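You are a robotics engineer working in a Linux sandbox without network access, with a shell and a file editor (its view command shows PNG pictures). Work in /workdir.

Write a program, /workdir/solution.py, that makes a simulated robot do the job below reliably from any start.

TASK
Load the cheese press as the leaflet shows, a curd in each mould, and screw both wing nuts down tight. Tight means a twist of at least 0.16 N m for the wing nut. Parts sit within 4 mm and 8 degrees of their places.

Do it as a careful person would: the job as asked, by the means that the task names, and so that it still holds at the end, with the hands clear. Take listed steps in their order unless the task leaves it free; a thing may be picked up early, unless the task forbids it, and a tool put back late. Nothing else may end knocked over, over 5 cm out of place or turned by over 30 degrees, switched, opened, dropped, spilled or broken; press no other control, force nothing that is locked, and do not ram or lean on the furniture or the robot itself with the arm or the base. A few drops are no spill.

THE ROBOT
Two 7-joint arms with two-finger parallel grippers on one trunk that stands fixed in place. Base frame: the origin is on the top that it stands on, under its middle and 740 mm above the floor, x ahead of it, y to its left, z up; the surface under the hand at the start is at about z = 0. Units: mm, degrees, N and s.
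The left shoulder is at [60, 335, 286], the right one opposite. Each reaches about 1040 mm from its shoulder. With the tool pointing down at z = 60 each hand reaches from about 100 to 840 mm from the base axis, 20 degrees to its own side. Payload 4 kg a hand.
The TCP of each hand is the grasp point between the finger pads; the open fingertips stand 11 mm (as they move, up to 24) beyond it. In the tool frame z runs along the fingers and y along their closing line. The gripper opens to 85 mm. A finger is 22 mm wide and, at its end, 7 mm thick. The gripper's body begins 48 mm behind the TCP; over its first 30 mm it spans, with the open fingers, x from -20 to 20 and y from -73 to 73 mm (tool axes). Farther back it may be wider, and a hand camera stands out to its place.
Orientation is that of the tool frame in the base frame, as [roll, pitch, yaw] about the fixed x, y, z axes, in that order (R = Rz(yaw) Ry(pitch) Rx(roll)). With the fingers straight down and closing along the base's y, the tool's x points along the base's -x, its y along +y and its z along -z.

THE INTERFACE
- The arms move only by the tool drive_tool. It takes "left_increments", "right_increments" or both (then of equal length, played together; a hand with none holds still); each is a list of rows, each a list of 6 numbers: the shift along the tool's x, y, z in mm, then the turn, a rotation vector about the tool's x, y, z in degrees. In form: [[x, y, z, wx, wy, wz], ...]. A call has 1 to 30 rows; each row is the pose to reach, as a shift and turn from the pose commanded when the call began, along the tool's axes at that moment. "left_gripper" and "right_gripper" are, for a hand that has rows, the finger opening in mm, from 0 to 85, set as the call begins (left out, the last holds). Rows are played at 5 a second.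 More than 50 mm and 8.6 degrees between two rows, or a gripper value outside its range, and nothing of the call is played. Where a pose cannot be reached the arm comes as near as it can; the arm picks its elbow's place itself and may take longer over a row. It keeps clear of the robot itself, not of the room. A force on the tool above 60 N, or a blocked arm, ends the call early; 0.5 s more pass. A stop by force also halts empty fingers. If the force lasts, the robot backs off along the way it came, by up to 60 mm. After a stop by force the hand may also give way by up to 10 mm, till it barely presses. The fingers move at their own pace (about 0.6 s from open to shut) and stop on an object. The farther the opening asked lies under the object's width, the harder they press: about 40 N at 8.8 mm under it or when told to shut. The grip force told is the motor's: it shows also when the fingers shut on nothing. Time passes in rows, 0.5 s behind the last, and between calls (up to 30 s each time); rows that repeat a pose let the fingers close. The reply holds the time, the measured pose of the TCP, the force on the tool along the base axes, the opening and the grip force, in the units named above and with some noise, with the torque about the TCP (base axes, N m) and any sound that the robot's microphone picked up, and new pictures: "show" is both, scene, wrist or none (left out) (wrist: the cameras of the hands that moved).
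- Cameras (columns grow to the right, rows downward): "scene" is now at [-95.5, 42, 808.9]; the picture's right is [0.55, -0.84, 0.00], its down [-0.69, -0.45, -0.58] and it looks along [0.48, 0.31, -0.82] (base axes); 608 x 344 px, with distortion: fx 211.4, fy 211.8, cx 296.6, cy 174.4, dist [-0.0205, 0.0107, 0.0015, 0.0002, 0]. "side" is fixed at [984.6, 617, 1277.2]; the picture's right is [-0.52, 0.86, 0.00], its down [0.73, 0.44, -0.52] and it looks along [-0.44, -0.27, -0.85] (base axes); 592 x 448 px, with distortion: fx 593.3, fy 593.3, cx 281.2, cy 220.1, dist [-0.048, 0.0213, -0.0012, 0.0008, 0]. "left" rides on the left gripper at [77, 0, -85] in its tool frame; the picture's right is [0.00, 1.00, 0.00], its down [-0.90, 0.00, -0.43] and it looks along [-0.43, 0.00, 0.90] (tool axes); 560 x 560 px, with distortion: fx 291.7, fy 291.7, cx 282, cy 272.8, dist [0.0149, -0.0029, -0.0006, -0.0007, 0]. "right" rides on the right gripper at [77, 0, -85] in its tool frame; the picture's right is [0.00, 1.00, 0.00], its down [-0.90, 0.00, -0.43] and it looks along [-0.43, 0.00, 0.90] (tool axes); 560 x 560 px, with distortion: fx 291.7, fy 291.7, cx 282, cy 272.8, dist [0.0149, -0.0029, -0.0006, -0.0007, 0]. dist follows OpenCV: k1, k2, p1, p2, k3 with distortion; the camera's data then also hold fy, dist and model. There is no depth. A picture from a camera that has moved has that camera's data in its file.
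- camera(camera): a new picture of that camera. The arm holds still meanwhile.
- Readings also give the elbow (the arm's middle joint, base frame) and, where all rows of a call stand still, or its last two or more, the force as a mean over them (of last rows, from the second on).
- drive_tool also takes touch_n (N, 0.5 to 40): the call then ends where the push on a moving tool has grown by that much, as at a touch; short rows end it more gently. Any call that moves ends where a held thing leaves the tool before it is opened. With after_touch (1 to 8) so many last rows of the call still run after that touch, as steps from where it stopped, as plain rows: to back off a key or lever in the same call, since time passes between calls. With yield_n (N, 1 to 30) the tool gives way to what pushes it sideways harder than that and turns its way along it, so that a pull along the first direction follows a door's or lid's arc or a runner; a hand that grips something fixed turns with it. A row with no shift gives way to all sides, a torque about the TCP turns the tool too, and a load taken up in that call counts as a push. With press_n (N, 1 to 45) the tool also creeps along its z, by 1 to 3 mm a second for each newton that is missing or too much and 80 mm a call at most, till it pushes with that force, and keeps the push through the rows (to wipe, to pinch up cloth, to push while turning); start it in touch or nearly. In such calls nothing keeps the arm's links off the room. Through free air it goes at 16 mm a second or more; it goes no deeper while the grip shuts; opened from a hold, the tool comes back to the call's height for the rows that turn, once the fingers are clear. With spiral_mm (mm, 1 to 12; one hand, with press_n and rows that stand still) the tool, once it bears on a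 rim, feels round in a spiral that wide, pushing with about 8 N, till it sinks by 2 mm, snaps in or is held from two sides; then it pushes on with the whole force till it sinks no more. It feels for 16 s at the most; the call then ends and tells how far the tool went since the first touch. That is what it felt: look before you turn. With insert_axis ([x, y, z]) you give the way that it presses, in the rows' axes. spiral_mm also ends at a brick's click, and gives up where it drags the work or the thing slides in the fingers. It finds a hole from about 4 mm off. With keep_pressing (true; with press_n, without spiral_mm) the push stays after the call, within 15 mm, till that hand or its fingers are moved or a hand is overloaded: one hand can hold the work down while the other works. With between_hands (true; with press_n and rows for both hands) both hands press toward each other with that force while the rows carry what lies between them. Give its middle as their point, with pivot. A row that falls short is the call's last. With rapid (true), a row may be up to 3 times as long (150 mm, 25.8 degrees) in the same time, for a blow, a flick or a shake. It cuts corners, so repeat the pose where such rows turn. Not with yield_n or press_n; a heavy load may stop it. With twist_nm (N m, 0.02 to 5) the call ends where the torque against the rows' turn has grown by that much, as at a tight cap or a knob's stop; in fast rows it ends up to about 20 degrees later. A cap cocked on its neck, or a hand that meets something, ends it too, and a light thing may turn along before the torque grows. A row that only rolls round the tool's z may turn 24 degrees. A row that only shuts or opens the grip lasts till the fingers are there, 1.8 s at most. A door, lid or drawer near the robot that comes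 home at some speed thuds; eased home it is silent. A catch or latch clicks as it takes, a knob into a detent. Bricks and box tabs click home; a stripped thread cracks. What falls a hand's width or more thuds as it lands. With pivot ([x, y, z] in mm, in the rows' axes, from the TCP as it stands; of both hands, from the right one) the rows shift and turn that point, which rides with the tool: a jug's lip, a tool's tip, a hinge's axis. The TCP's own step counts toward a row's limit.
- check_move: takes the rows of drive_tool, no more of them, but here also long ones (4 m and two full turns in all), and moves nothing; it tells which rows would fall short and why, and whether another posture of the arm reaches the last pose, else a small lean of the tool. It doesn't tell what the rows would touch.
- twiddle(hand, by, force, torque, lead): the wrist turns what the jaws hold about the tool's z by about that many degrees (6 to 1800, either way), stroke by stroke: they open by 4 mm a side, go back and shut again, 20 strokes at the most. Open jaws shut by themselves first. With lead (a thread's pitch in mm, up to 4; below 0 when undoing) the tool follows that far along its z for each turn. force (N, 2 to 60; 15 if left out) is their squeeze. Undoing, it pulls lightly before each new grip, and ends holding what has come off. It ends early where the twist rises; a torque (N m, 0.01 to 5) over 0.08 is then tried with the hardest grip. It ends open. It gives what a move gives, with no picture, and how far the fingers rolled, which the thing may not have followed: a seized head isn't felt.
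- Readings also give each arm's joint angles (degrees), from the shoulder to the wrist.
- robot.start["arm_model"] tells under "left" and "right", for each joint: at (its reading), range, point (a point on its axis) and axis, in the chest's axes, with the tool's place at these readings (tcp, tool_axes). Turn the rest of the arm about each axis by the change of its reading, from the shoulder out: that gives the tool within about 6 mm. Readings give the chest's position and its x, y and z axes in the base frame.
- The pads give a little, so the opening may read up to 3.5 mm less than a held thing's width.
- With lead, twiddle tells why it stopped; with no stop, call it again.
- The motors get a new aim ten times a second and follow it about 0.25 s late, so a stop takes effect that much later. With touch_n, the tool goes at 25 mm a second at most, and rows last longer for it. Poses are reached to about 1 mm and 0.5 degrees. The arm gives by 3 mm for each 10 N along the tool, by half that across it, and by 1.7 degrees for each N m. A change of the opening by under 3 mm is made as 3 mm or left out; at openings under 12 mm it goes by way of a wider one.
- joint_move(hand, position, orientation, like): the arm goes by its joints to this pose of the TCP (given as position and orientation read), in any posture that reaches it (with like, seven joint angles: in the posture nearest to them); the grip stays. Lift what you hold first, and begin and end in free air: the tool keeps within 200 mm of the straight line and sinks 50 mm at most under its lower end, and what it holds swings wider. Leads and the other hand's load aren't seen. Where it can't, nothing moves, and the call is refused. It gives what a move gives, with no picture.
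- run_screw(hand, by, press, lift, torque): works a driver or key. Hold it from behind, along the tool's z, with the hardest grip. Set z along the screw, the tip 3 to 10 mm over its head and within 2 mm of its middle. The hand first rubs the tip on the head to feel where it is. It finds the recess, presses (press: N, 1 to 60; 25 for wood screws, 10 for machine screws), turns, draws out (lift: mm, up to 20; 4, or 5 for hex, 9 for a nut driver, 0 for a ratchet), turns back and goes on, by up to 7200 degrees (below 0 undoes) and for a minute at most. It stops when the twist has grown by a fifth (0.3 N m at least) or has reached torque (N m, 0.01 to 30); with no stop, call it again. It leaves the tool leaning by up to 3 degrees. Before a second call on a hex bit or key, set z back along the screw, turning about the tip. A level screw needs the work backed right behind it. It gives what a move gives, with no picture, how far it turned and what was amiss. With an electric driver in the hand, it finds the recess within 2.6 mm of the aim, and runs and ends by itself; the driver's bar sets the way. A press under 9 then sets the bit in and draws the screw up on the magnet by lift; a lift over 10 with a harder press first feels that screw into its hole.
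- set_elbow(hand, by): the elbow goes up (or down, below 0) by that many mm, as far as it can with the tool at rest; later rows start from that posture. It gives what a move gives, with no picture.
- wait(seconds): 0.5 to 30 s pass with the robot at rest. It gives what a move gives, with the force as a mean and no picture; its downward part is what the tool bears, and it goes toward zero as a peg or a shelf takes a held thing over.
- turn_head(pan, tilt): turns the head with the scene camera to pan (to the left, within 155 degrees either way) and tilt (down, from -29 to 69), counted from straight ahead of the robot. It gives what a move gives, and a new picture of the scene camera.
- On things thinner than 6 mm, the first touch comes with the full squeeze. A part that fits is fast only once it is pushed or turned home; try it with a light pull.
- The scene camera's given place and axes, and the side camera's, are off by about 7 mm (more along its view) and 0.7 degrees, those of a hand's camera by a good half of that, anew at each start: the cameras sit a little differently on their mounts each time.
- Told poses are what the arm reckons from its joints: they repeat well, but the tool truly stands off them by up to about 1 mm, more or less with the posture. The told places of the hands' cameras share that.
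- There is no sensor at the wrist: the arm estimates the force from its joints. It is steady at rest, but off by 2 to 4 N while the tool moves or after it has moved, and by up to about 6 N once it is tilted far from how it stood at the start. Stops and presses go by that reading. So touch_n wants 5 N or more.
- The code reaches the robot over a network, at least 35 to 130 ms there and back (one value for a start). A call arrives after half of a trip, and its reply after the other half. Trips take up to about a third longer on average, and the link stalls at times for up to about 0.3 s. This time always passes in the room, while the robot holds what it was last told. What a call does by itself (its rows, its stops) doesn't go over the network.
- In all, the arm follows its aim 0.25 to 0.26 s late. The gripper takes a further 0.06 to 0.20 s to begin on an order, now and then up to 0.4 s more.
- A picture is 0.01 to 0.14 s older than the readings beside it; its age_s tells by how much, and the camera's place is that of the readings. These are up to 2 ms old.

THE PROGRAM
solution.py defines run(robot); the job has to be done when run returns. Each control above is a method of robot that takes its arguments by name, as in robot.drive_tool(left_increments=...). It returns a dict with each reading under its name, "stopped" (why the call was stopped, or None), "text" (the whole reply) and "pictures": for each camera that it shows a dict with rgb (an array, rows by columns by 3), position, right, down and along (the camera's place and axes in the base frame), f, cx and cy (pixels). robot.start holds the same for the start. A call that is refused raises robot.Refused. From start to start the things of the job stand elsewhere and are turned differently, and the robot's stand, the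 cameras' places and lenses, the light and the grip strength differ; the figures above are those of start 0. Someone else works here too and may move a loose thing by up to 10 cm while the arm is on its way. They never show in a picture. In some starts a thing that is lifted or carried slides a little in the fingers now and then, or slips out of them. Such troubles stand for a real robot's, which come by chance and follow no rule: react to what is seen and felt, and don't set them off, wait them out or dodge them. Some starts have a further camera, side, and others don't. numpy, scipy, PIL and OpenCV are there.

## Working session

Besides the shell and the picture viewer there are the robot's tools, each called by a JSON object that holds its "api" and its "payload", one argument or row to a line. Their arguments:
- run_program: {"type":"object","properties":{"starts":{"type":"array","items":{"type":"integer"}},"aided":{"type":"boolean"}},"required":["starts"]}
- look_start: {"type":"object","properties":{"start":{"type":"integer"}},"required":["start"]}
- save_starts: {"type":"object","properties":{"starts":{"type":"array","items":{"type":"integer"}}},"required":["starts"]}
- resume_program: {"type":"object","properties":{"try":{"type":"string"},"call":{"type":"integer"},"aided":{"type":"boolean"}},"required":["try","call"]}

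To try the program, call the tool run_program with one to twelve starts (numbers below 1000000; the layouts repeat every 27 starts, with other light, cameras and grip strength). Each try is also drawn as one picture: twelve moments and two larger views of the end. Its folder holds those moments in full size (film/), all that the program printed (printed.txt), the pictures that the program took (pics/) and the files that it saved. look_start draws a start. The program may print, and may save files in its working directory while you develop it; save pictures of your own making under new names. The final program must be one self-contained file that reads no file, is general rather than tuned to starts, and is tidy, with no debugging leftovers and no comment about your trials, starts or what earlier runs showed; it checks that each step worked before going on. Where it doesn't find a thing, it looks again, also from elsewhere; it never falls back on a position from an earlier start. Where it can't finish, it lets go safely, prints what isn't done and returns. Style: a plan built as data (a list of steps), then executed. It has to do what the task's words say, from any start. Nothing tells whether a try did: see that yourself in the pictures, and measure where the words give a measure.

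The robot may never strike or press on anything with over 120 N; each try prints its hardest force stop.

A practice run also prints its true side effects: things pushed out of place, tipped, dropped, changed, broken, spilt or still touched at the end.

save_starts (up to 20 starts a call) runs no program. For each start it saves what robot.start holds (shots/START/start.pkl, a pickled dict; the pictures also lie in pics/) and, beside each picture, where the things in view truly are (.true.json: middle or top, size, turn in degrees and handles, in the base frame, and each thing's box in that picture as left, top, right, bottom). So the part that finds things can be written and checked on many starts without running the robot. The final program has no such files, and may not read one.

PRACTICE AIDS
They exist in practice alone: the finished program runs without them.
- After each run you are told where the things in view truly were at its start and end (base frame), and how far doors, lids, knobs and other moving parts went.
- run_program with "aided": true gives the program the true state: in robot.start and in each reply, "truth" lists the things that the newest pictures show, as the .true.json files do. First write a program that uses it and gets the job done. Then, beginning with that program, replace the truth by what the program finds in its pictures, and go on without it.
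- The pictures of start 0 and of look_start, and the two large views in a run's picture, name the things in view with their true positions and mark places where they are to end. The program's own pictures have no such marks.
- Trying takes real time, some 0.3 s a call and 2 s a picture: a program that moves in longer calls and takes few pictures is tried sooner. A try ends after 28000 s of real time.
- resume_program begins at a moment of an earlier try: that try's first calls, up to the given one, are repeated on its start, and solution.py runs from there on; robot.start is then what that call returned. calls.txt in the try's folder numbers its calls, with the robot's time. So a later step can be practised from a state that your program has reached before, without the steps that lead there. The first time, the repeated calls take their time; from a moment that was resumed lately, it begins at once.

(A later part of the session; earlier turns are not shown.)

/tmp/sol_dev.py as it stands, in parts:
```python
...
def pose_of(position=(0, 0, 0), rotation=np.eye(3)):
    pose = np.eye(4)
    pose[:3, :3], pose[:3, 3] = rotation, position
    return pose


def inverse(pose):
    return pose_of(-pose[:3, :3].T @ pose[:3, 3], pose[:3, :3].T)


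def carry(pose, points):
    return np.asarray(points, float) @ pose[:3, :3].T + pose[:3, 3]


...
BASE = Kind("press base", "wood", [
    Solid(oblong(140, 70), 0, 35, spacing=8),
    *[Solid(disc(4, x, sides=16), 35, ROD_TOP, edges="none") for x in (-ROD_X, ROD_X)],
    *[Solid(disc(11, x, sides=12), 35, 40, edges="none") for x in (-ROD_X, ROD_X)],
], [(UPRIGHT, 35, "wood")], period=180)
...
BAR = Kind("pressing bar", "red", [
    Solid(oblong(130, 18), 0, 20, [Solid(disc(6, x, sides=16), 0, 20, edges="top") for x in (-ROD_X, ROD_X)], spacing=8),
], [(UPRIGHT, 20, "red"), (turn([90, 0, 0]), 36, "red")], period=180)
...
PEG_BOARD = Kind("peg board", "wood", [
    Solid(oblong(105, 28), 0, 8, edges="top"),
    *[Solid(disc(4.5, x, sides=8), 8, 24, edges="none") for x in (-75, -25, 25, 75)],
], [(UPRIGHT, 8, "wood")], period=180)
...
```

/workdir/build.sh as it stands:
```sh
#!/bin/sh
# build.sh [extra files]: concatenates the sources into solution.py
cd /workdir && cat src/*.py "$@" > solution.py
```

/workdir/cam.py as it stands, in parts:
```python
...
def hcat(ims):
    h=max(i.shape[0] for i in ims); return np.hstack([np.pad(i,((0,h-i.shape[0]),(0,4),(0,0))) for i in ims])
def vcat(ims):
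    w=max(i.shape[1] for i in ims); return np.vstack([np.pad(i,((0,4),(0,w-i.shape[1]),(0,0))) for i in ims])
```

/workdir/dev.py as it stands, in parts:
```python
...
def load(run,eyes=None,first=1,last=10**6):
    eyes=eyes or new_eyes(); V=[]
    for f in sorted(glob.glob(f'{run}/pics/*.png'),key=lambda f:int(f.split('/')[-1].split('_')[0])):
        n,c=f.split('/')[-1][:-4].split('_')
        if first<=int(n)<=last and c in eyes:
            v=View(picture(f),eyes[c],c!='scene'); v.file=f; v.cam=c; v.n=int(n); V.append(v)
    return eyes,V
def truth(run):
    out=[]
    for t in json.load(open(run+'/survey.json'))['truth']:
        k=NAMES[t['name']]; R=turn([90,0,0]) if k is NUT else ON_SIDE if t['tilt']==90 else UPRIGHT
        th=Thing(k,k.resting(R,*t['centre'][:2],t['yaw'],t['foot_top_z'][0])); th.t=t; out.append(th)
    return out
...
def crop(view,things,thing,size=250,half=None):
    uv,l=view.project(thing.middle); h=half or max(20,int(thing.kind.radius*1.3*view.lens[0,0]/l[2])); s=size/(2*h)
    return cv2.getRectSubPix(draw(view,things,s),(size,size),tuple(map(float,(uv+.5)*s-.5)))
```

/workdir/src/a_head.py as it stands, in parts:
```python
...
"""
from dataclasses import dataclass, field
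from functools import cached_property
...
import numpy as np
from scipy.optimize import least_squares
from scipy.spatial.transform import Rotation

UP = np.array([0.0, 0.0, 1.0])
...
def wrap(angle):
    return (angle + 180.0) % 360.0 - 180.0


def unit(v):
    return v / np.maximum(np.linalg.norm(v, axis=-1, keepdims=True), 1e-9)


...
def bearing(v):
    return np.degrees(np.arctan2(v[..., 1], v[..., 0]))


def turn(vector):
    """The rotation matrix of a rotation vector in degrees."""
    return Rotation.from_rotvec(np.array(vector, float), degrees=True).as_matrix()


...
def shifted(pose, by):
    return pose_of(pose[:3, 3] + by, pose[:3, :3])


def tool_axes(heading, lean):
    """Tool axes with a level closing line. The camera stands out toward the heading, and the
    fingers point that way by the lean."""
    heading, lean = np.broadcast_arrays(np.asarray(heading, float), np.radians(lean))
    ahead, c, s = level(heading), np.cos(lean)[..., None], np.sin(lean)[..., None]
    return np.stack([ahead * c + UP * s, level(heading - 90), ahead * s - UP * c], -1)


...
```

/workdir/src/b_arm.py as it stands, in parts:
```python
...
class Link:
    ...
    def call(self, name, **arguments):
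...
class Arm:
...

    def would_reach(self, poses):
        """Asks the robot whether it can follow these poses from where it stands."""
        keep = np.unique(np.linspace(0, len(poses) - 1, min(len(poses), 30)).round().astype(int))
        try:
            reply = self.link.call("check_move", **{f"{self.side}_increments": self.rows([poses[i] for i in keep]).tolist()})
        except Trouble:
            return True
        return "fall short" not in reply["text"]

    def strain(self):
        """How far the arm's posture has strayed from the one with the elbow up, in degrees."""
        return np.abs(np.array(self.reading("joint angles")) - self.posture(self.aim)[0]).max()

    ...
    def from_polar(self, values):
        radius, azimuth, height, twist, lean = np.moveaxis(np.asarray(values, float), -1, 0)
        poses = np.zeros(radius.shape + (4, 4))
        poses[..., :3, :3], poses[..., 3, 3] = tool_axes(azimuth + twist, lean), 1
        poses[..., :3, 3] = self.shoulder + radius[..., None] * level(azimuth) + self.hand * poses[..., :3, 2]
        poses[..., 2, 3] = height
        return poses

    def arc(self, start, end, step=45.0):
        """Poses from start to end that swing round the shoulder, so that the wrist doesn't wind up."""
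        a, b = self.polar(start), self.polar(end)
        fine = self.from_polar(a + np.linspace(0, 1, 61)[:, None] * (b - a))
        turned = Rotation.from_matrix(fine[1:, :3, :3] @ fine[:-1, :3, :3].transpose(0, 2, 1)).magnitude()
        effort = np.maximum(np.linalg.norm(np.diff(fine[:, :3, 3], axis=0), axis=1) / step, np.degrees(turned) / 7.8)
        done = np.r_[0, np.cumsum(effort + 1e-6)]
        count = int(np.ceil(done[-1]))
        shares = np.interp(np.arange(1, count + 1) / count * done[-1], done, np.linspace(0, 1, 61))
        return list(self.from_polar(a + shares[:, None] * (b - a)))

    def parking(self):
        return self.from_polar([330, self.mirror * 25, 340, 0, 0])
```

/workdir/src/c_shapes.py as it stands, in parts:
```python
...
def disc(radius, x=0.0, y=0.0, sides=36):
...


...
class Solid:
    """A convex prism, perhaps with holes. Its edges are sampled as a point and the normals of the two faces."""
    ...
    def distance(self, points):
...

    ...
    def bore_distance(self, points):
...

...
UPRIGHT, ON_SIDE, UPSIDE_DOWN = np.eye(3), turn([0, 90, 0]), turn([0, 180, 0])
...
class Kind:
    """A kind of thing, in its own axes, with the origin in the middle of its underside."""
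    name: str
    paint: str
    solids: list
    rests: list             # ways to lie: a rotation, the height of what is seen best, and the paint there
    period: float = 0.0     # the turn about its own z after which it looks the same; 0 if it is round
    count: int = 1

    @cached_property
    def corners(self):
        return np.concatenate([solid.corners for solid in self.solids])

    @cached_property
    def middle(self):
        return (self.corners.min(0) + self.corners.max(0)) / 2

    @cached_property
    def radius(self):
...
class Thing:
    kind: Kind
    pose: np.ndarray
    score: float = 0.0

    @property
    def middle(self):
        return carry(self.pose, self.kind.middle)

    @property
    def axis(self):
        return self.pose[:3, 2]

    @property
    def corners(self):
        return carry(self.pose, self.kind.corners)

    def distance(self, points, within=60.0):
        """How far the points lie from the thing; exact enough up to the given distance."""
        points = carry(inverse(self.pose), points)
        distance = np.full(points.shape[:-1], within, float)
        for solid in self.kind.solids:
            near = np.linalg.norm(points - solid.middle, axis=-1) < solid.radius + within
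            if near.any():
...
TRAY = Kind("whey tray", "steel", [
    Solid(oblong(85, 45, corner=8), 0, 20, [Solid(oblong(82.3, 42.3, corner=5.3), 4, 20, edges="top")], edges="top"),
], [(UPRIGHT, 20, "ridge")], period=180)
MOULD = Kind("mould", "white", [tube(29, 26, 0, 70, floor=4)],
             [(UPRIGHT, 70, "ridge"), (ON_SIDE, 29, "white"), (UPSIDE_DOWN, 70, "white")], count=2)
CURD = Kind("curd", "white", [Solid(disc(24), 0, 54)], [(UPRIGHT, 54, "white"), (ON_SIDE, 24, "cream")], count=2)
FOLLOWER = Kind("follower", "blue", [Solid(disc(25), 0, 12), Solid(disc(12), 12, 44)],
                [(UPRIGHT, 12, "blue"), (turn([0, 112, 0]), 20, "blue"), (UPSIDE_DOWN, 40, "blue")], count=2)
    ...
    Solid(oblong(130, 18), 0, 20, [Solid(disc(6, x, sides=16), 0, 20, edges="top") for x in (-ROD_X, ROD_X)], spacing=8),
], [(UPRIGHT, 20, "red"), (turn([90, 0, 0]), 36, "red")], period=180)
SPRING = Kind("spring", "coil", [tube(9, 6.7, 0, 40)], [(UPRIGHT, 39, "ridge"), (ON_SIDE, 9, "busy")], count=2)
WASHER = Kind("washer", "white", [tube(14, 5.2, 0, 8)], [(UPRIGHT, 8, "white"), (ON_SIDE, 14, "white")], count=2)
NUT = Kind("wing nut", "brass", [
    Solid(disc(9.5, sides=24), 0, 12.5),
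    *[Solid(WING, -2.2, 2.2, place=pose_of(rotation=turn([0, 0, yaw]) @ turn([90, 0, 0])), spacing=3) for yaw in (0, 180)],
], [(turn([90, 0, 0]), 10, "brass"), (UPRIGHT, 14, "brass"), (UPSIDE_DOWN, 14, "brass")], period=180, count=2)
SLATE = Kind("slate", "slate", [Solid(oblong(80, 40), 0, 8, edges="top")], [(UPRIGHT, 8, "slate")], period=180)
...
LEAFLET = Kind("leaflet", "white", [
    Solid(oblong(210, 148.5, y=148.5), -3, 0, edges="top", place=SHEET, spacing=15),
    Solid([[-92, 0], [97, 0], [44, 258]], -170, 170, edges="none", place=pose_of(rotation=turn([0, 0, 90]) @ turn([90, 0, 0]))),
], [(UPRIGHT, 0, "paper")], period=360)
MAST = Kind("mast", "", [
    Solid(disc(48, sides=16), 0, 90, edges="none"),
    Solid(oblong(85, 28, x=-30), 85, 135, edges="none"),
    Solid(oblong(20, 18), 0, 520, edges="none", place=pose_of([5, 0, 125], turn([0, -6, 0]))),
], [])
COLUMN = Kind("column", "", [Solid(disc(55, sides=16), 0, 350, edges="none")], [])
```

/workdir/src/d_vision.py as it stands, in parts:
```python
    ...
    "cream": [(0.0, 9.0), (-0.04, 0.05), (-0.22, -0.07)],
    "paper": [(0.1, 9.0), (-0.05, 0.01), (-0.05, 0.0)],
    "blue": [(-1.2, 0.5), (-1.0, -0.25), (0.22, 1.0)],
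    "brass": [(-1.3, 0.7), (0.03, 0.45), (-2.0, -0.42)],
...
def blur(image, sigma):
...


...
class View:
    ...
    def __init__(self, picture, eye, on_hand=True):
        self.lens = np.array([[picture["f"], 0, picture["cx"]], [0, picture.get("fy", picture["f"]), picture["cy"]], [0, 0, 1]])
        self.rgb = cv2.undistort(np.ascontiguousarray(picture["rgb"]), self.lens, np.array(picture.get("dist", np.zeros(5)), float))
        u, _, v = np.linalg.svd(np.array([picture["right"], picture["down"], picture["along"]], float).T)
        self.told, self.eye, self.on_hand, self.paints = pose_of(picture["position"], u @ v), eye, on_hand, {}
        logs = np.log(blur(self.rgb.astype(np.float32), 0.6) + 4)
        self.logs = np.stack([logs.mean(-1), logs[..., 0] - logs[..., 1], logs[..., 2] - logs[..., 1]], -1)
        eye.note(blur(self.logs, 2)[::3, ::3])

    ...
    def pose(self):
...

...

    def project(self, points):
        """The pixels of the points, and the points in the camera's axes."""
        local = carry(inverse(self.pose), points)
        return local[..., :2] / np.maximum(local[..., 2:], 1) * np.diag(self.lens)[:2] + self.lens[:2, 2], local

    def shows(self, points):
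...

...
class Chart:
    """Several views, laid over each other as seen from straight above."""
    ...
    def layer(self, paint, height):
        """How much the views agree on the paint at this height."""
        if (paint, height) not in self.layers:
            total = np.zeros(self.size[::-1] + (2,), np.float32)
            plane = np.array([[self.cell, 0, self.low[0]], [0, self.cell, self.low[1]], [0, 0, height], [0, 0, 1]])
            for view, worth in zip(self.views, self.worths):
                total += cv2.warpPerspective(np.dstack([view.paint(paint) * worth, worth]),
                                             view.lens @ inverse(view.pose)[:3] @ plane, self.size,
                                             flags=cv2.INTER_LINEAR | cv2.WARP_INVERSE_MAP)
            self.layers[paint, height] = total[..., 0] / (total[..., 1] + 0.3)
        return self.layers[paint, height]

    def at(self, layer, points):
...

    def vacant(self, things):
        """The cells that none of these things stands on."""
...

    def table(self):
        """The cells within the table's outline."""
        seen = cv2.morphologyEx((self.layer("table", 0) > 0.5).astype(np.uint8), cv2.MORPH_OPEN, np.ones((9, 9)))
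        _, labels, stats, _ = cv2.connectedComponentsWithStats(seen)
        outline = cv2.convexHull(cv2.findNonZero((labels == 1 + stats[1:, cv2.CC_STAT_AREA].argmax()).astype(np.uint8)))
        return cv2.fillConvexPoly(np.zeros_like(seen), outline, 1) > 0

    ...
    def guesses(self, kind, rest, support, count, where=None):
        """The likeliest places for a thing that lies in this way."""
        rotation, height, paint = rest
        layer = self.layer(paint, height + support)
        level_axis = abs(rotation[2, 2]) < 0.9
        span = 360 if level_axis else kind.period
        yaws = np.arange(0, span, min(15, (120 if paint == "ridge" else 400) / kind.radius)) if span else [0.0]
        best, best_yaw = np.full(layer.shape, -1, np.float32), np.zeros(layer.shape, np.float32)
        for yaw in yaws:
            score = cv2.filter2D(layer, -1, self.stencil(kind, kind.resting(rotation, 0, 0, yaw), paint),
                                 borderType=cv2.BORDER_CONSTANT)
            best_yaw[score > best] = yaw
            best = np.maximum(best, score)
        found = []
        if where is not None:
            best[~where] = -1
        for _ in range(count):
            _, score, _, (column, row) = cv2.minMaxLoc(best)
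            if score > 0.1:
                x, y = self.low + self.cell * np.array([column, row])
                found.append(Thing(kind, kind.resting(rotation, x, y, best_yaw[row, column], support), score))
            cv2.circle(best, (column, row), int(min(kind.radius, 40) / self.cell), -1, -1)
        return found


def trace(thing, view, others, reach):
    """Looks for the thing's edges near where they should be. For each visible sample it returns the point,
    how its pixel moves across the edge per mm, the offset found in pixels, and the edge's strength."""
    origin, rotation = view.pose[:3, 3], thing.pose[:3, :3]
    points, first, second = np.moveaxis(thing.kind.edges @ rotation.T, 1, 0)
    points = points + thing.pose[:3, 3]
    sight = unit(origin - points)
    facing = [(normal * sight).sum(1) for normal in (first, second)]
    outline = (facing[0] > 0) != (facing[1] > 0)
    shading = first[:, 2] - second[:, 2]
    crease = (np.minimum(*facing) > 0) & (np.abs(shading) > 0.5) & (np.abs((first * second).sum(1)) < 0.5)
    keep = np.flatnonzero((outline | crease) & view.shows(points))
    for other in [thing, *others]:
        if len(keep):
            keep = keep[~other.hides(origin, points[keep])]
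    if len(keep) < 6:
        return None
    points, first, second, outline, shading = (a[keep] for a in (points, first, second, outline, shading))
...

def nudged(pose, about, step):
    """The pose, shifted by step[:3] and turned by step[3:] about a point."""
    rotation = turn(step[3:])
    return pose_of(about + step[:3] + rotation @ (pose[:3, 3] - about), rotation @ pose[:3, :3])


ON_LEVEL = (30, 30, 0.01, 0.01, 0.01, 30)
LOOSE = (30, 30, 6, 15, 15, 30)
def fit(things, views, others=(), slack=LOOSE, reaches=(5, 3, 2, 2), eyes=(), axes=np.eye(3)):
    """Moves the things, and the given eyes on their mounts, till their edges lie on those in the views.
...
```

```bash
cd /workdir && python - <<'E'
p='src/c_shapes.py'; s=open(p).read()
s=s.replace('[(UPRIGHT, 0, "paper")], period=360)','[(UPRIGHT, 0, "covered")], period=180)')
open(p,'w').write(s)
p='src/d_vision.py'; s=open(p).read()
s=s.replace('''    "paper": [(0.1, 9.0), (-0.05, 0.01), (-0.05, 0.0)],
''','')
s=s.replace('''        if (paint, height) not in self.layers:
''','''        if paint == "covered":
            return 1 - self.layer("table", height)
        if (paint, height) not in self.layers:
''')
s=s.replace("np.arange(0, span, min(15, (120 if paint == \"ridge\" else 400) / kind.radius))","np.arange(0, span, min(15, (80 if paint == \"ridge\" else 160) * self.cell / kind.radius))")
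s=s.replace("cv2.MORPH_OPEN, np.ones((9, 9)))\n        _, labels","cv2.MORPH_OPEN, np.ones((5, 5)))\n        _, labels")
open(p,'w').write(s)
E
cat > tv5.py <<'E'
from dev import *
for run in sys.argv[1:]:
    t0=time.time(); eyes,V=load(run); T=truth(run); H=[v for v in V if v.on_hand]
    known=[Thing(MAST,np.eye(4))]+[Thing(COLUMN,pose_of([60,y,0])) for y in(-333,333)]
    ch=Chart(H,(-150,-900),(1200,900),known,cell=5); table=ch.table(); t1=time.time()
    G=ch.guesses(LEAFLET,LEAFLET.rests[0],0,2,table); t2=time.time(); c=[]
    L=[t for t in T if t.kind is LEAFLET]
    for g in G:
        for yaw in(0,180):
            t=Thing(LEAFLET,nudged(g.pose,g.middle,np.array([0,0,0,0,0,yaw])));
            e0=carry(inverse(L[0].pose),t.pose[:3,3])[:2] if L else 0
            fit([t],V,known,ON_LEVEL,(20,12,8,5,3)); c.append((round(t.score,2),round(g.score,2),np.round(e0),np.round(carry(inverse(L[0].pose),t.pose[:3,3])[:2]) if L else 0))
    print(run[-2:],f'{t1-t0:.0f}+{t2-t1:.0f}+{time.time()-t2:.0f}',*[f'{a:.2f} {b:.2f} {e} {f} |' for a,b,e,f in sorted(c,key=lambda x:-x[0])[:2]],flush=True)
E
cat > par.sh <<'E'
#!/bin/bash
# par.sh script runs...: two processes
s=$1; shift; n=$(( ($#+1)/2 )); A=("$@")
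OMP_NUM_THREADS=1 OPENBLAS_NUM_THREADS=1 python $s "${A[@]:0:$n}" >/tmp/o1 2>&1 & OMP_NUM_THREADS=1 OPENBLAS_NUM_THREADS=1 python $s "${A[@]:$n}" >/tmp/o2 2>&1; wait; cat /tmp/o1 /tmp/o2
E
chmod +x par.sh; ./par.sh tv5.py runs/019_* runs/018_*
```

```text
27 2+1+1 0.32 0.52 [-380. -275.] [-376. -294.] | 0.25 0.50 [-330. -279.] [-325. -296.] |
28 3+1+1 0.09 0.53 [-278. -298.] [-269. -306.] | 0.07 0.52 [-329. -295.] [-328. -301.] |
29 2+1+1 0.07 0.53 [-231. -271.] [-235. -269.] | 0.06 0.54 [-241. -311.] [-234. -307.] |
30 3+1+1 0.12 0.59 [-226. -306.] [-225. -314.] | 0.11 0.50 [-263. -291.] [-252. -285.] |
31 3+1+1 0.09 0.52 [-317. -261.] [-322. -267.] | 0.07 0.52 [-383. -261.] [-388. -267.] |
32 3+1+1 0.05 0.55 [-198. -354.] [-188. -347.] | 0.04 0.50 [-195. -394.] [-198. -398.] |
33 3+1+1 0.07 0.59 [-403. -271.] [-400. -284.] | 0.07 0.56 [-443. -270.] [-441. -277.] |
34 3+1+1 0.09 0.58 [-231. -427.] [-227. -420.] | 0.06 0.53 [-271. -438.] [-267. -434.] |
35 3+1+1 0.21 0.49 [-240. -321.] [-232. -336.] | 0.13 0.57 [-326. -315.] [-316. -331.] |
36 3+1+1 0.18 0.52 [-337. -408.] [-344. -423.] | 0.13 0.55 [-297. -412.] [-305. -427.] |
37 2+1+1 0.17 0.56 [-346. -261.] [-353. -271.] | 0.10 0.58 [-422. -265.] [-422. -275.] |
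38 3+1+1 0.07 0.58 [-329. -342.] [-318. -340.] | 0.04 0.51 [-327. -301.] [-330. -298.] |
t0 3+1+1 0.23 0.53 [-385. -274.] [-385. -289.] | 0.18 0.50 [-325. -280.] [-315. -295.] |
18 3+1+1 0.14 0.57 [-375. -365.] [-361. -378.] | 0.07 0.52 [-335. -353.] [-338. -353.] |
t5 3+1+1 0.05 0.58 [-199. -344.] [-187. -336.] | 0.05 0.54 [-198. -384.] [-185. -384.] |
```

```bash
cd /workdir && python - <<'E'
p='src/d_vision.py'; s=open(p).read()
s=s.replace('return 1 - self.layer("table", height)','return np.clip(1.5 - 3 * self.layer("table", height), 0, 1)')
open(p,'w').write(s)
p='tv5.py'; s=open(p).read()
s=s.replace("    G=ch.guesses(LEAFLET,LEAFLET.rests[0],0,2,table)","    B=[t for t in T if t.kind in(BASE,BAR,PEG_BOARD)]; v=cv2.erode(ch.vacant(B).astype(np.uint8),np.ones((25,25)))>0\n    G=ch.guesses(LEAFLET,LEAFLET.rests[0],0,3,table&v)")
open(p,'w').write(s)
E
./par.sh tv5.py runs/019_* runs/018_*
```

```text
27 3+1+1 0.50 0.63 [0. 7.] [2. 3.] | 0.37 0.61 [-41.   4.] [-41.   3.] |
28 3+1+1 0.64 0.75 [3. 3.] [2. 0.] | 0.59 0.62 [-38.   3.] [-8.  0.] |
29 2+1+1 0.53 0.68 [3. 4.] [1. 0.] | 0.48 0.58 [44.  5.] [53.  0.] |
30 3+1+1 0.36 0.68 [3. 3.] [2. 1.] | 0.32 0.68 [3. 4.] [ 2. -2.] |
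31 2+1+1 0.55 0.76 [1. 1.] [ 2. -1.] | 0.43 0.62 [41.  2.] [43. -0.] |
32 3+1+1 0.53 0.62 [-11.   4.] [-4.  3.] | 0.40 0.54 [56. -0.] [55.  3.] |
33 3+1+1 0.65 0.73 [-0.  4.] [-1.  2.] | 0.50 0.62 [-41.   5.] [-44.   2.] |
34 3+1+1 0.40 0.63 [6. 2.] [1. 4.] | 0.35 0.63 [6. 3.] [12.  3.] |
35 3+1+1 0.51 0.74 [-2. -0.] [-1.  0.] | 0.41 0.74 [-2.  1.] [-2. -0.] |
36 2+1+1 0.74 0.53 [ 2. -5.] [0. 1.] | 0.65 0.42 [-39.  -5.] [-6.  1.] |
37 2+1+0 0.56 0.56 [-2.  0.] [-5.  1.] | 0.44 0.57 [48.  2.] [49.  1.] |
38 3+1+1 0.37 0.58 [ 2. -2.] [-3. -2.] | 0.33 0.58 [ 2. -1.] [-3. -2.] |
t0 2+1+1 0.54 0.67 [-1.  2.] [2. 2.] | 0.42 0.62 [45.  4.] [47.  2.] |
18 2+1+1 0.63 0.70 [1. 6.] [0. 1.] | 0.43 0.61 [41.  4.] [48.  1.] |
t5 2+1+0 0.64 0.64 [5. 2.] [1. 1.] | 0.49 0.55 [46. -2.] [44.  0.] |
```

```bash
cd /workdir
python - <<'E'
p='src/c_shapes.py'; s=open(p).read()
s=s.replace('''    count: int = 1

''','''    count: int = 1
    reversible: bool = False

''')
s=s.replace('(ON_SIDE, 24, "cream")], count=2)','(ON_SIDE, 24, "cream")], count=2, reversible=True)')
s=s.replace('(ON_SIDE, 9, "busy")], count=2)','(ON_SIDE, 9, "busy")], count=2, reversible=True)')
s=s.replace('(ON_SIDE, 14, "white")], count=2)','(ON_SIDE, 14, "white")], count=2, reversible=True)')
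s=s.replace('(turn([90, 0, 0]), 36, "red")], period=180)','(turn([90, 0, 0]), 36, "red")], period=180, reversible=True)')
s=s.replace('''    score: float = 0.0

''','''    score: float = 0.0      # the share of its edges that the pictures show
    look: float = 1.0       # how well its paint and outline matched in the search

''')
s=s.replace('''    @property
    def corners(self):
        return carry(self.pose, self.kind.corners)
''','''    @property
    def tilt(self):
        return float(np.degrees(np.arccos(np.clip(self.axis[2], -1, 1))))

    @property
    def corners(self):
        return carry(self.pose, self.kind.corners)

    def reversed(self):
        return Thing(self.kind, nudged(self.pose, self.middle, np.r_[0, 0, 0, 180 * self.pose[:3, 0]]), self.score, self.look)
''')
s=s.replace('''MAST = Kind''','''ROD = Kind("rod", "steel", [Solid(disc(4, sides=24), -2, 0, edges="top")], [])
MAST = Kind''')
open(p,'w').write(s)
p='src/d_vision.py'; s=open(p).read()
a=s.index('def nudged'); b=s.index('ON_LEVEL =')
nud=s[a:b]; s=s[:a]+s[b:]
s=s.replace('''    def project(self, points):''','''    def from_tool(self, tool):
        """The same view with all places told in the axes of a tool at this pose."""
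        view = copy(self)
        view.tones, view.clear, view.told, view.up = self.tones, self.clear, inverse(tool) @ self.told, tool[2, :3]
        return view

    def project(self, points):''')
s=s.replace('''        logs = np.log(blur(self.rgb''','''        self.up = UP
        logs = np.log(blur(self.rgb''')
s=s.replace("shading = first[:, 2] - second[:, 2]","shading = (first - second) @ view.up")
open(p,'w').write(s)
p='src/a_head.py'; s=open(p).read()
s=s.replace("def tool_axes(",nud+"def tool_axes(").replace("from dataclasses import dataclass, field","from copy import copy\nfrom dataclasses import dataclass, replace").replace("from scipy.optimize import least_squares\n","")
s=s.replace('''    return pose_of(pose[:3, 3] + by, pose[:3, :3])''','''    """The pose or poses, shifted by one vector or by many."""
    by = np.asarray(by, float)
    moved = np.broadcast_to(pose, np.broadcast_shapes(pose.shape[:-2], by.shape[:-1]) + (4, 4)).copy()
    moved[..., :3, 3] += by
    return moved''')
open(p,'w').write(s)
p='src/b_arm.py'; s=open(p).read()
a=s.index("    def would_reach"); b=s.index("    def strain")
s=s[:a]+'''    def would_reach(self, poses):
        """Asks the robot whether it can follow these poses from where it stands."""
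        keep = np.unique(np.linspace(0, len(poses) - 1, min(len(poses), 30)).round().astype(int))
        rows = self.rows([poses[i] for i in keep])
        if np.linalg.norm(rows[:, 3:], axis=1).max() > 170:
            return True
        try:
            return "fall short" not in self.link.call("check_move", **{f"{self.side}_increments": rows.tolist()})["text"]
        except Trouble:
            return True

'''+s[b:]
s=s.replace("return self.from_polar([330, self.mirror * 25, 340, 0, 0])","return self.from_polar([310, self.mirror * 45, 350, -self.mirror * 30, 0])")
s=s.replace("def arc(self, start, end, step=45.0):","def arc(self, start, end, step=45.0, turn_step=7.8):").replace("np.degrees(turned) / 7.8)","np.degrees(turned) / turn_step)")
open(p,'w').write(s)
E
cat > src/e_scene.py <<'E'
# ---------------------------------------------------------------- what stands where

SMALL_PARTS = (FOLLOWER, CURD, MOULD, NUT, WASHER, SPRING)
BOARDS = (SLATE, PEG_BOARD)
LEAST_MERIT = 0.17


def clash(thing, others):
    """How deep the thing would reach into the others."""
    depth, points = -1.0, np.r_[thing.corners, [thing.middle]]
    for other in others:
        apart = np.linalg.norm(other.middle - thing.middle)
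        if other.kind is thing.kind and apart < 0.8 * thing.kind.radius:
            return np.inf
        if apart < other.kind.radius + thing.kind.radius:
            depth = max(depth, -other.distance(points, 1).min(), -thing.distance(other.middle[None], 1)[0])
    return depth


def merit(thing):
    return thing.score * thing.look


def spot(kind, chart, others, where, rests=None, supports=(0.0,), slack=ON_LEVEL, reaches=(5, 3, 2, 2)):
    """Things of this kind in the chart's views, the likeliest first."""
    guesses = [guess for rest in rests or kind.rests for support in supports
               for guess in chart.guesses(kind, rest, support, kind.count + 1, where)]
    guesses = [guess for guess in sorted(guesses, key=lambda guess: -guess.look) if clash(guess, others) < 9][:10]
    for guess in guesses:
        fit([guess], [view for view in chart.views if view.shows(guess.corners).any()], others, slack, reaches)
    found = []
    for guess in sorted(guesses, key=merit, reverse=True):
        if merit(guess) > LEAST_MERIT and clash(guess, [*others, *found]) < 4.5:
            found.append(guess.reversed() if kind.reversible and guess.tilt > 90 else guess)
    return found


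class Scene:
    """All that is known to stand on the table."""

    def __init__(self, shoulders):
        self.robot = [Thing(MAST, np.eye(4))] + [Thing(COLUMN, pose_of(shoulder * [1, 1, 0])) for shoulder in shoulders]
        self.things, self.placed, self.chart, self.margin = [], {}, None, None

    def of(self, *kinds):
        return [thing for thing in self.things if thing.kind in kinds]

    def loose(self, *kinds):
        return [thing for thing in self.of(*kinds) if thing not in self.placed.values()]

    def besides(self, *things):
        return [thing for thing in self.robot + self.things if thing not in things]

    def missing(self):
        return [kind for kind in (BASE, TRAY, BAR, *SMALL_PARTS) if len(self.of(kind)) < kind.count]

    def on_table(self, points):
        """How far inside the table's edge the points lie."""
        return self.chart.at(self.margin, points)

    def take_stock(self, views, eyes):
        """Finds everything in a round of views, and learns on the way how the cameras sit."""
        self.things = []
        near = [view for view in views if view.on_hand]
        self.chart = chart = Chart(near, (-200, -1000), (1300, 1000), self.robot, cell=4)
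        table = chart.table()
        self.margin = cv2.distanceTransform(table.astype(np.uint8), cv2.DIST_L2, 5) * chart.cell
        for kind in (BASE, BAR, FOLLOWER, *BOARDS):
            self.things += spot(kind, chart, self.besides(), table & chart.vacant(self.things), kind.rests[:1],
                                reaches=(8, 5, 3))[:kind.count]
        fit(self.things, views, self.robot, ON_LEVEL, (8, 5, 3, 2), eyes)
        apart = cv2.erode(chart.vacant(self.of(BASE, BAR, PEG_BOARD)).astype(np.uint8), np.ones((31, 31))) > 0
        leaflets = [Thing(LEAFLET, nudged(guess.pose, guess.middle, np.r_[np.zeros(5), yaw]))
                    for guess in chart.guesses(LEAFLET, LEAFLET.rests[0], 0, 2, table & apart) for yaw in (0, 180)]
        for leaflet in leaflets:
            fit([leaflet], views, self.robot, ON_LEVEL, (20, 12, 8, 5, 3))
        self.things = self.of(BASE, *BOARDS) + [leaflet for leaflet in sorted(leaflets, key=merit)[-1:] if leaflet.score > 0.3]
        cells = chart.low + chart.cell * np.argwhere(table)[:, ::-1]
        chart = Chart(near, cells.min(0), cells.max(0), self.robot + self.of(LEAFLET))
        table = chart.table()
        for kind in (BAR, *SMALL_PARTS[:-1], TRAY, SPRING):
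            where = table & chart.vacant([thing for thing in self.things if thing.kind not in BOARDS])
            self.things += spot(kind, chart, self.besides(), where, kind.rests[:2 if kind in SMALL_PARTS else 1],
                                (0, 8) if kind in (WASHER, SPRING) else (0,), LOOSE)[:kind.count]
        flat = [thing for thing in self.things if self.lay_flat(thing) and thing.kind not in (SPRING, NUT, LEAFLET)]
        fit(flat, views, self.besides(*flat), ON_LEVEL, (3, 2, 2), eyes)
        for thing in self.of(*SMALL_PARTS):
            self.refine(thing, near)

    def heights(self, thing):
        """The heights of the level surfaces that the thing could rest on."""
        heights = [0.0]
        for other in self.besides(thing, *self.robot):
            for solid in other.kind.solids if other.tilt < 5 else ():
                top = carry(other.pose, solid.corners)[:, 2].max()
                if other.distance(np.array([[*thing.middle[:2], top - 1]]))[0] < 0:
                    heights.append(top)
                heights += [carry(other.pose, hole.corners)[:, 2].min() for hole in solid.holes
                            if hole.bore_distance(carry(inverse(other.pose), thing.middle)) < 0]
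        return np.array(heights)

    def lay_flat(self, thing):
        """Sets the thing exactly on what it rests on, if it seems to stand or lie flat there."""
        lying = abs(thing.tilt - 90) < 9 and thing.kind in (MOULD, CURD, SPRING, NUT)
        if not lying and thing.tilt > (9 if thing.kind in SMALL_PARTS else 1.2):
            return False
        axis = unit(thing.axis * [1, 1, 0]) if lying else UP
        flat = Thing(thing.kind, nudged(thing.pose, thing.middle, np.r_[0, 0, 0, np.degrees(np.cross(thing.axis, axis))]))
        gaps = self.heights(thing) - flat.corners[:, 2].min()
        gap = gaps[np.abs(gaps).argmin()]
        if abs(gap) < 3:
            thing.pose = shifted(flat.pose, gap * UP)
        return abs(gap) < 3

    def refine(self, thing, views, reaches=(3, 2, 2)):
        """Fits a loose thing to the views. Returns whether they show it."""
        others = self.besides(thing)
        if self.lay_flat(thing):
            rolls = thing.kind is NUT and thing.tilt > 45
            fit([thing], views, others, (30, 30, 0.01, 10 if rolls else 0.01, 0.01, 30), reaches,
                axes=turn(bearing(thing.axis) * UP))
        else:
            fit([thing], views, others, (30, 30, 2, 6, 6, 30), reaches)
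        return thing.score > (0.25 if thing.kind is SPRING else 0.4)

    def search(self, kind, views, around, radius):
        """Looks for a thing of this kind that isn't among the known ones, in any way that it may have come to rest."""
        chart = Chart(views, around[:2] - radius, around[:2] + radius, self.robot + self.of(LEAFLET))
        cells = chart.low + chart.cell * np.stack(np.meshgrid(*map(np.arange, chart.size)), -1)
        where = self.on_table(cells) > 0
        others = self.besides()
        found = spot(kind, chart, others, where, None, (0, 8), LOOSE if kind is not BASE else ON_LEVEL, (8, 5, 3, 2))
        on_press = where & ~chart.vacant(self.of(BASE))
        if on_press.any():
            tops = {round(thing.corners[:, 2].max() / 6) * 6 for thing in self.placed.values() if thing.kind is not BASE}
            found += spot(kind, chart, others, on_press, None, (37, *tops), LOOSE, (8, 5, 3, 2))
        return max(found, key=merit, default=None)


E
sed -i 's/best_yaw\[row, column\], support), score))/best_yaw[row, column], support), look=score))/' src/d_vision.py
cat > tv6.py <<'E'
from dev import *
import pickle
for run in sys.argv[1:]:
    t0=time.time(); eyes,V=load(run); T=truth(run)
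    sc=Scene([np.array([60,333,286.]),np.array([60,-333,286.])]); sc.take_stock(V,list(eyes.values()))
    out=[]
    for t in sc.things:
        U=[u for u in T if u.kind is t.kind]
        if not U: out.append(f'{t.kind.name}?{t.score:.2f}'); continue
        u=min(U,key=lambda u:np.linalg.norm(u.middle-t.middle)); e=np.array(u.t['centre'])-t.middle
        if t.kind is LEAFLET: e[2]=wrap(bearing(t.pose[:3,0])-u.t['yaw'])
        if np.abs(e).max()>1.5 or abs(t.tilt-u.t['tilt'])>3 or merit(t)<.3 or (t.kind is LEAFLET and t.score<.6): out.append(f'{t.kind.name} {np.round(e,1)} tilt {t.tilt:.0f}/{u.t["tilt"]} {t.look:.2f}/{t.score:.2f};')
    print(run[-2:],f'{time.time()-t0:.0f}s',len(sc.things),[k.name for k in sc.missing()],*out,flush=True)
    pickle.dump(dict(things=[(t.kind.name,t.pose) for t in sc.things],margin=sc.margin),open(run+'/scene.pkl','wb'))
E
./par.sh tv6.py runs/019_* runs/018_*
```

```text
27 34s 18 []
28 32s 18 [] spring [-0.9 -0.1 -0. ] tilt 90/90 0.67/0.43;
29 30s 18 [] leaflet [-1.7 -0.4  0.2] tilt 0/0 1.00/0.79; spring [-0.3  0.6  0. ] tilt 0/0 0.43/0.60;
30 30s 18 [] whey tray [-0.3  0.2  0. ] tilt 0/0 0.35/0.76; spring [-0.  -0.3  0. ] tilt 0/0 0.40/0.67; spring [0. 1. 0.] tilt 0/0 0.38/0.59;
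31 36s 18 [] wing nut [ 0.6 -1.5  0.4] tilt 90/90 0.82/0.81; whey tray [ 0.2 -0.4 -0. ] tilt 0/0 0.39/0.75; spring [1.5 0.  0. ] tilt 0/0 0.54/0.67; spring [ 0.9 -0.5  0. ] tilt 0/0 0.42/0.68;
32 33s 16 ['press base'] leaflet [-1.4 -1.8 -0.4] tilt 0/0 1.00/0.83; curd [-0.5 -0.3  1.7] tilt 1/0 0.84/0.84; mould [-1.5 -0.3  0. ] tilt 0/0 0.64/0.82;
33 27s 18 [] spring [-0.6  0.2 -0. ] tilt 0/0 0.39/0.65;
34 24s 18 [] leaflet [ 0.7 -1.6 -0.2] tilt 0/0 1.00/0.78;
35 35s 18 []
36 31s 18 [] curd [0.1 0.4 2.3] tilt 1/0 0.80/0.73; washer [-0.1  0.4  0.2] tilt 18/22 0.71/0.87;
37 27s 18 [] spring [-0.9 -0.4  0. ] tilt 0/0 0.41/0.71;
38 36s 18 [] leaflet [ 1.3 -1.5  0.4] tilt 0/0 1.00/0.75; wing nut [2.9 0.2 0.4] tilt 90/90 0.77/0.76;
t0 25s 18 []
18 31s 18 [] leaflet [-1.9 -0.8  0.2] tilt 0/0 1.00/0.76; curd [5.5 0.5 6. ] tilt 0/20 0.82/0.48; whey tray [-0.7 -0.4  0. ] tilt 0/0 0.33/0.79;
t5 28s 18 [] spring [-0.6  1.1 -0. ] tilt 0/0 0.39/0.62;
```

```bash
cd /workdir && cat > tv7.py <<'E'
from dev import *
run='runs/019_start32'; eyes,V=load(run); T=truth(run); near=[v for v in V if v.on_hand]
sc=Scene([np.array([60,333,286.]),np.array([60,-333,286.])])
ch=Chart(near,(-200,-1000),(1300,1000),sc.robot,cell=4); tb=ch.table()
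for g in ch.guesses(BASE,BASE.rests[0],0,2,tb):
    p=g.middle; c=clash(g,sc.robot); fit([g],near,sc.robot,ON_LEVEL,(8,5,3)); print(p,g.middle,g.look,g.score,c)
ims=[ch.layer('table',0),tb*1.,ch.layer('wood',35)]
cv2.imwrite('v/a.png',hcat([cv2.cvtColor((np.clip(i,0,1)*255).astype(np.uint8).T[::-1,::-1],cv2.COLOR_GRAY2BGR) for i in ims]))
E
python tv7.py
cat > tv8.py <<'E'
from dev import *
import collections
G=collections.defaultdict(list)
for run in ['runs/019_start%d'%s for s in(27,29,30,33,35,37)]:
    eyes,V=load(run); T=[t for t in truth(run) if t.t['tilt'] in(0,90)]; H=[v for v in V if v.on_hand]
    R=Scene([np.array([60,333,286.]),np.array([60,-333,286.])]).robot
    fit(T,H,R,ON_LEVEL,(8,5,3,2,2),[eyes['left'],eyes['right']])
    for t in T:
        if t.kind in(NUT,SLATE,PEG_BOARD): continue
        for v in H:
            tr=trace(t,v,[o for o in T+R if o is not t],3)
            if tr is None: continue
            P,rate,off,st=tr; L=carry(inverse(t.pose),P); k=np.linalg.norm(rate,axis=1)
            toward=((v.pose[:3,3]-t.middle)[:2]*(P-t.middle)[:,:2]).sum(1)
            for l,o,s,kk,tw in zip(L,off,st,k,toward):
                r=round(np.hypot(*l[:2])) if not t.kind.period else ('hole' if t.kind is BAR and abs(l[1])<17 and abs(l[0])<125 else 'in' if t.kind is TRAY and abs(l[1])<44 and abs(l[0])<84 else 'out')
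                zs=np.unique(t.kind.corners[:,2].round()); z=round(l[2]) if np.abs(zs-l[2]).min()<.6 else 'side'
                G[t.kind.name,str(r),str(z),'near' if tw>0 else 'far'].append((o/kk,s))
for k in sorted(G):
    a=np.array(G[k]); g=a[:,1]>.5
    if len(a)>150: print(*k,len(a),f'found {g.mean():.2f} inward {np.median(a[g,0]):.2f} +-{np.median(np.abs(a[g,0]-np.median(a[g,0])))*1.5:.2f}')
E
python tv8.py
```

```text
[ 552.  -132.   108.5] [ 552.92 -132.94  108.5 ] 0.6976230144500732 0.2394478397841187 -1.0
[ 556.  -172.   108.5] [ 555.78 -171.7   108.5 ] 0.5248164534568787 0.17700199352119572 -1.0
curd 24 0 near 1718 found 0.53 inward 1.07 +-0.90
curd 24 54 far 1524 found 0.99 inward 1.20 +-0.51
curd 24 54 near 1686 found 0.99 inward 0.81 +-0.95
curd 24 side near 1618 found 0.99 inward 0.19 +-0.46
follower 12 44 far 1799 found 0.85 inward 0.44 +-0.64
follower 12 44 near 1899 found 0.89 inward 0.23 +-0.56
follower 12 side far 246 found 0.76 inward 0.78 +-0.95
follower 12 side near 1036 found 0.53 inward 0.87 +-0.88
follower 25 0 near 2059 found 1.00 inward 1.31 +-1.04
follower 25 12 far 1454 found 1.00 inward 0.15 +-0.44
follower 25 12 near 2185 found 0.93 inward 0.10 +-0.46
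follower 25 side near 436 found 1.00 inward -0.12 +-0.46
leaflet out 0 far 282 found 1.00 inward -1.50 +-1.58
leaflet out 0 near 1227 found 1.00 inward 0.10 +-0.96
leaflet out side far 163 found 0.98 inward 0.21 +-1.95
leaflet out side near 512 found 0.87 inward -0.08 +-0.76
mould 26 70 far 1182 found 1.00 inward -0.63 +-0.50
mould 26 70 near 1383 found 1.00 inward -0.48 +-0.37
mould 29 0 near 1630 found 0.58 inward 0.58 +-0.68
mould 29 70 far 1172 found 1.00 inward -0.33 +-0.40
mould 29 70 near 1392 found 0.99 inward -0.49 +-0.55
mould 29 side near 1894 found 0.99 inward -0.05 +-0.42
press base out 0 far 265 found 1.00 inward 0.25 +-0.76
press base out 0 near 2663 found 1.00 inward 1.07 +-1.52
press base out 35 far 2361 found 0.99 inward 0.37 +-0.68
press base out 35 near 3977 found 1.00 inward -0.11 +-0.68
press base out side near 465 found 1.00 inward 1.19 +-1.08
pressing bar hole 20 far 571 found 0.74 inward -0.92 +-1.06
pressing bar hole 20 near 887 found 0.80 inward -0.92 +-1.10
pressing bar out 0 far 508 found 1.00 inward 0.74 +-0.87
pressing bar out 0 near 1335 found 0.99 inward 0.84 +-0.63
pressing bar out 20 far 1466 found 0.99 inward 0.22 +-0.57
pressing bar out 20 near 1971 found 0.99 inward -0.14 +-0.51
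pressing bar out side near 180 found 1.00 inward 0.81 +-0.82
spring 7 40 far 1721 found 0.98 inward -1.51 +-1.05
spring 7 40 near 1793 found 0.94 inward -0.15 +-0.81
spring 9 0 near 1959 found 0.91 inward 1.68 +-1.09
spring 9 40 far 1706 found 0.91 inward -0.14 +-0.85
spring 9 40 near 1803 found 0.87 inward -1.07 +-1.03
spring 9 side far 380 found 0.89 inward 0.76 +-1.84
spring 9 side near 1065 found 0.91 inward 1.04 +-1.74
washer 14 0 near 1867 found 0.77 inward 2.79 +-1.72
washer 14 8 far 1823 found 0.99 inward -0.08 +-0.31
washer 14 8 near 1921 found 0.99 inward -0.30 +-0.33
washer 14 side near 342 found 0.98 inward 0.12 +-0.47
washer 5 0 far 1279 found 0.86 inward 2.22 +-2.01
washer 5 8 far 1847 found 0.99 inward -0.36 +-0.39
washer 5 8 near 1900 found 0.99 inward -0.17 +-0.37
whey tray in 20 far 1603 found 0.91 inward -0.71 +-0.75
whey tray in 20 near 2001 found 0.83 inward -0.57 +-0.70
whey tray out 20 far 1468 found 0.79 inward -0.50 +-0.62
whey tray out 20 near 1827 found 0.94 inward -0.42 +-0.61
```

```bash
cd /workdir && cat >> tv7.py <<'E'
g=ch.guesses(BASE,BASE.rests[0],0,2,tb)[0]; print(bearing(g.pose[:3,0]))
for r in (8,5,3): fit([g],near,sc.robot,ON_LEVEL,(r,)); print(g.middle,bearing(g.pose[:3,0]),g.score)
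vs=[v for v in near if v.shows(g.corners).mean()>.5][:4]
cv2.imwrite('v/a.png',vcat([cv2.imread('v/a.png'),hcat([crop(v,[g],g,380) for v in vs])]))
E
python tv7.py
```

```text
[ 552.  -132.   108.5] [ 552.92 -132.94  108.5 ] 0.6976230144500732 0.2394478397841187 -1.0
[ 556.  -172.   108.5] [ 555.78 -171.7   108.5 ] 0.5248164534568787 0.17700199352119572 -1.0
90.73116302490234
[ 552.3  -132.75  108.49] 90.85141684077746 0.22453162681520478
[ 552.7  -132.93  108.48] 90.86770130195853 0.23454275356759752
[ 552.94 -132.95  108.48] 90.89758745085547 0.2401266114340536
```

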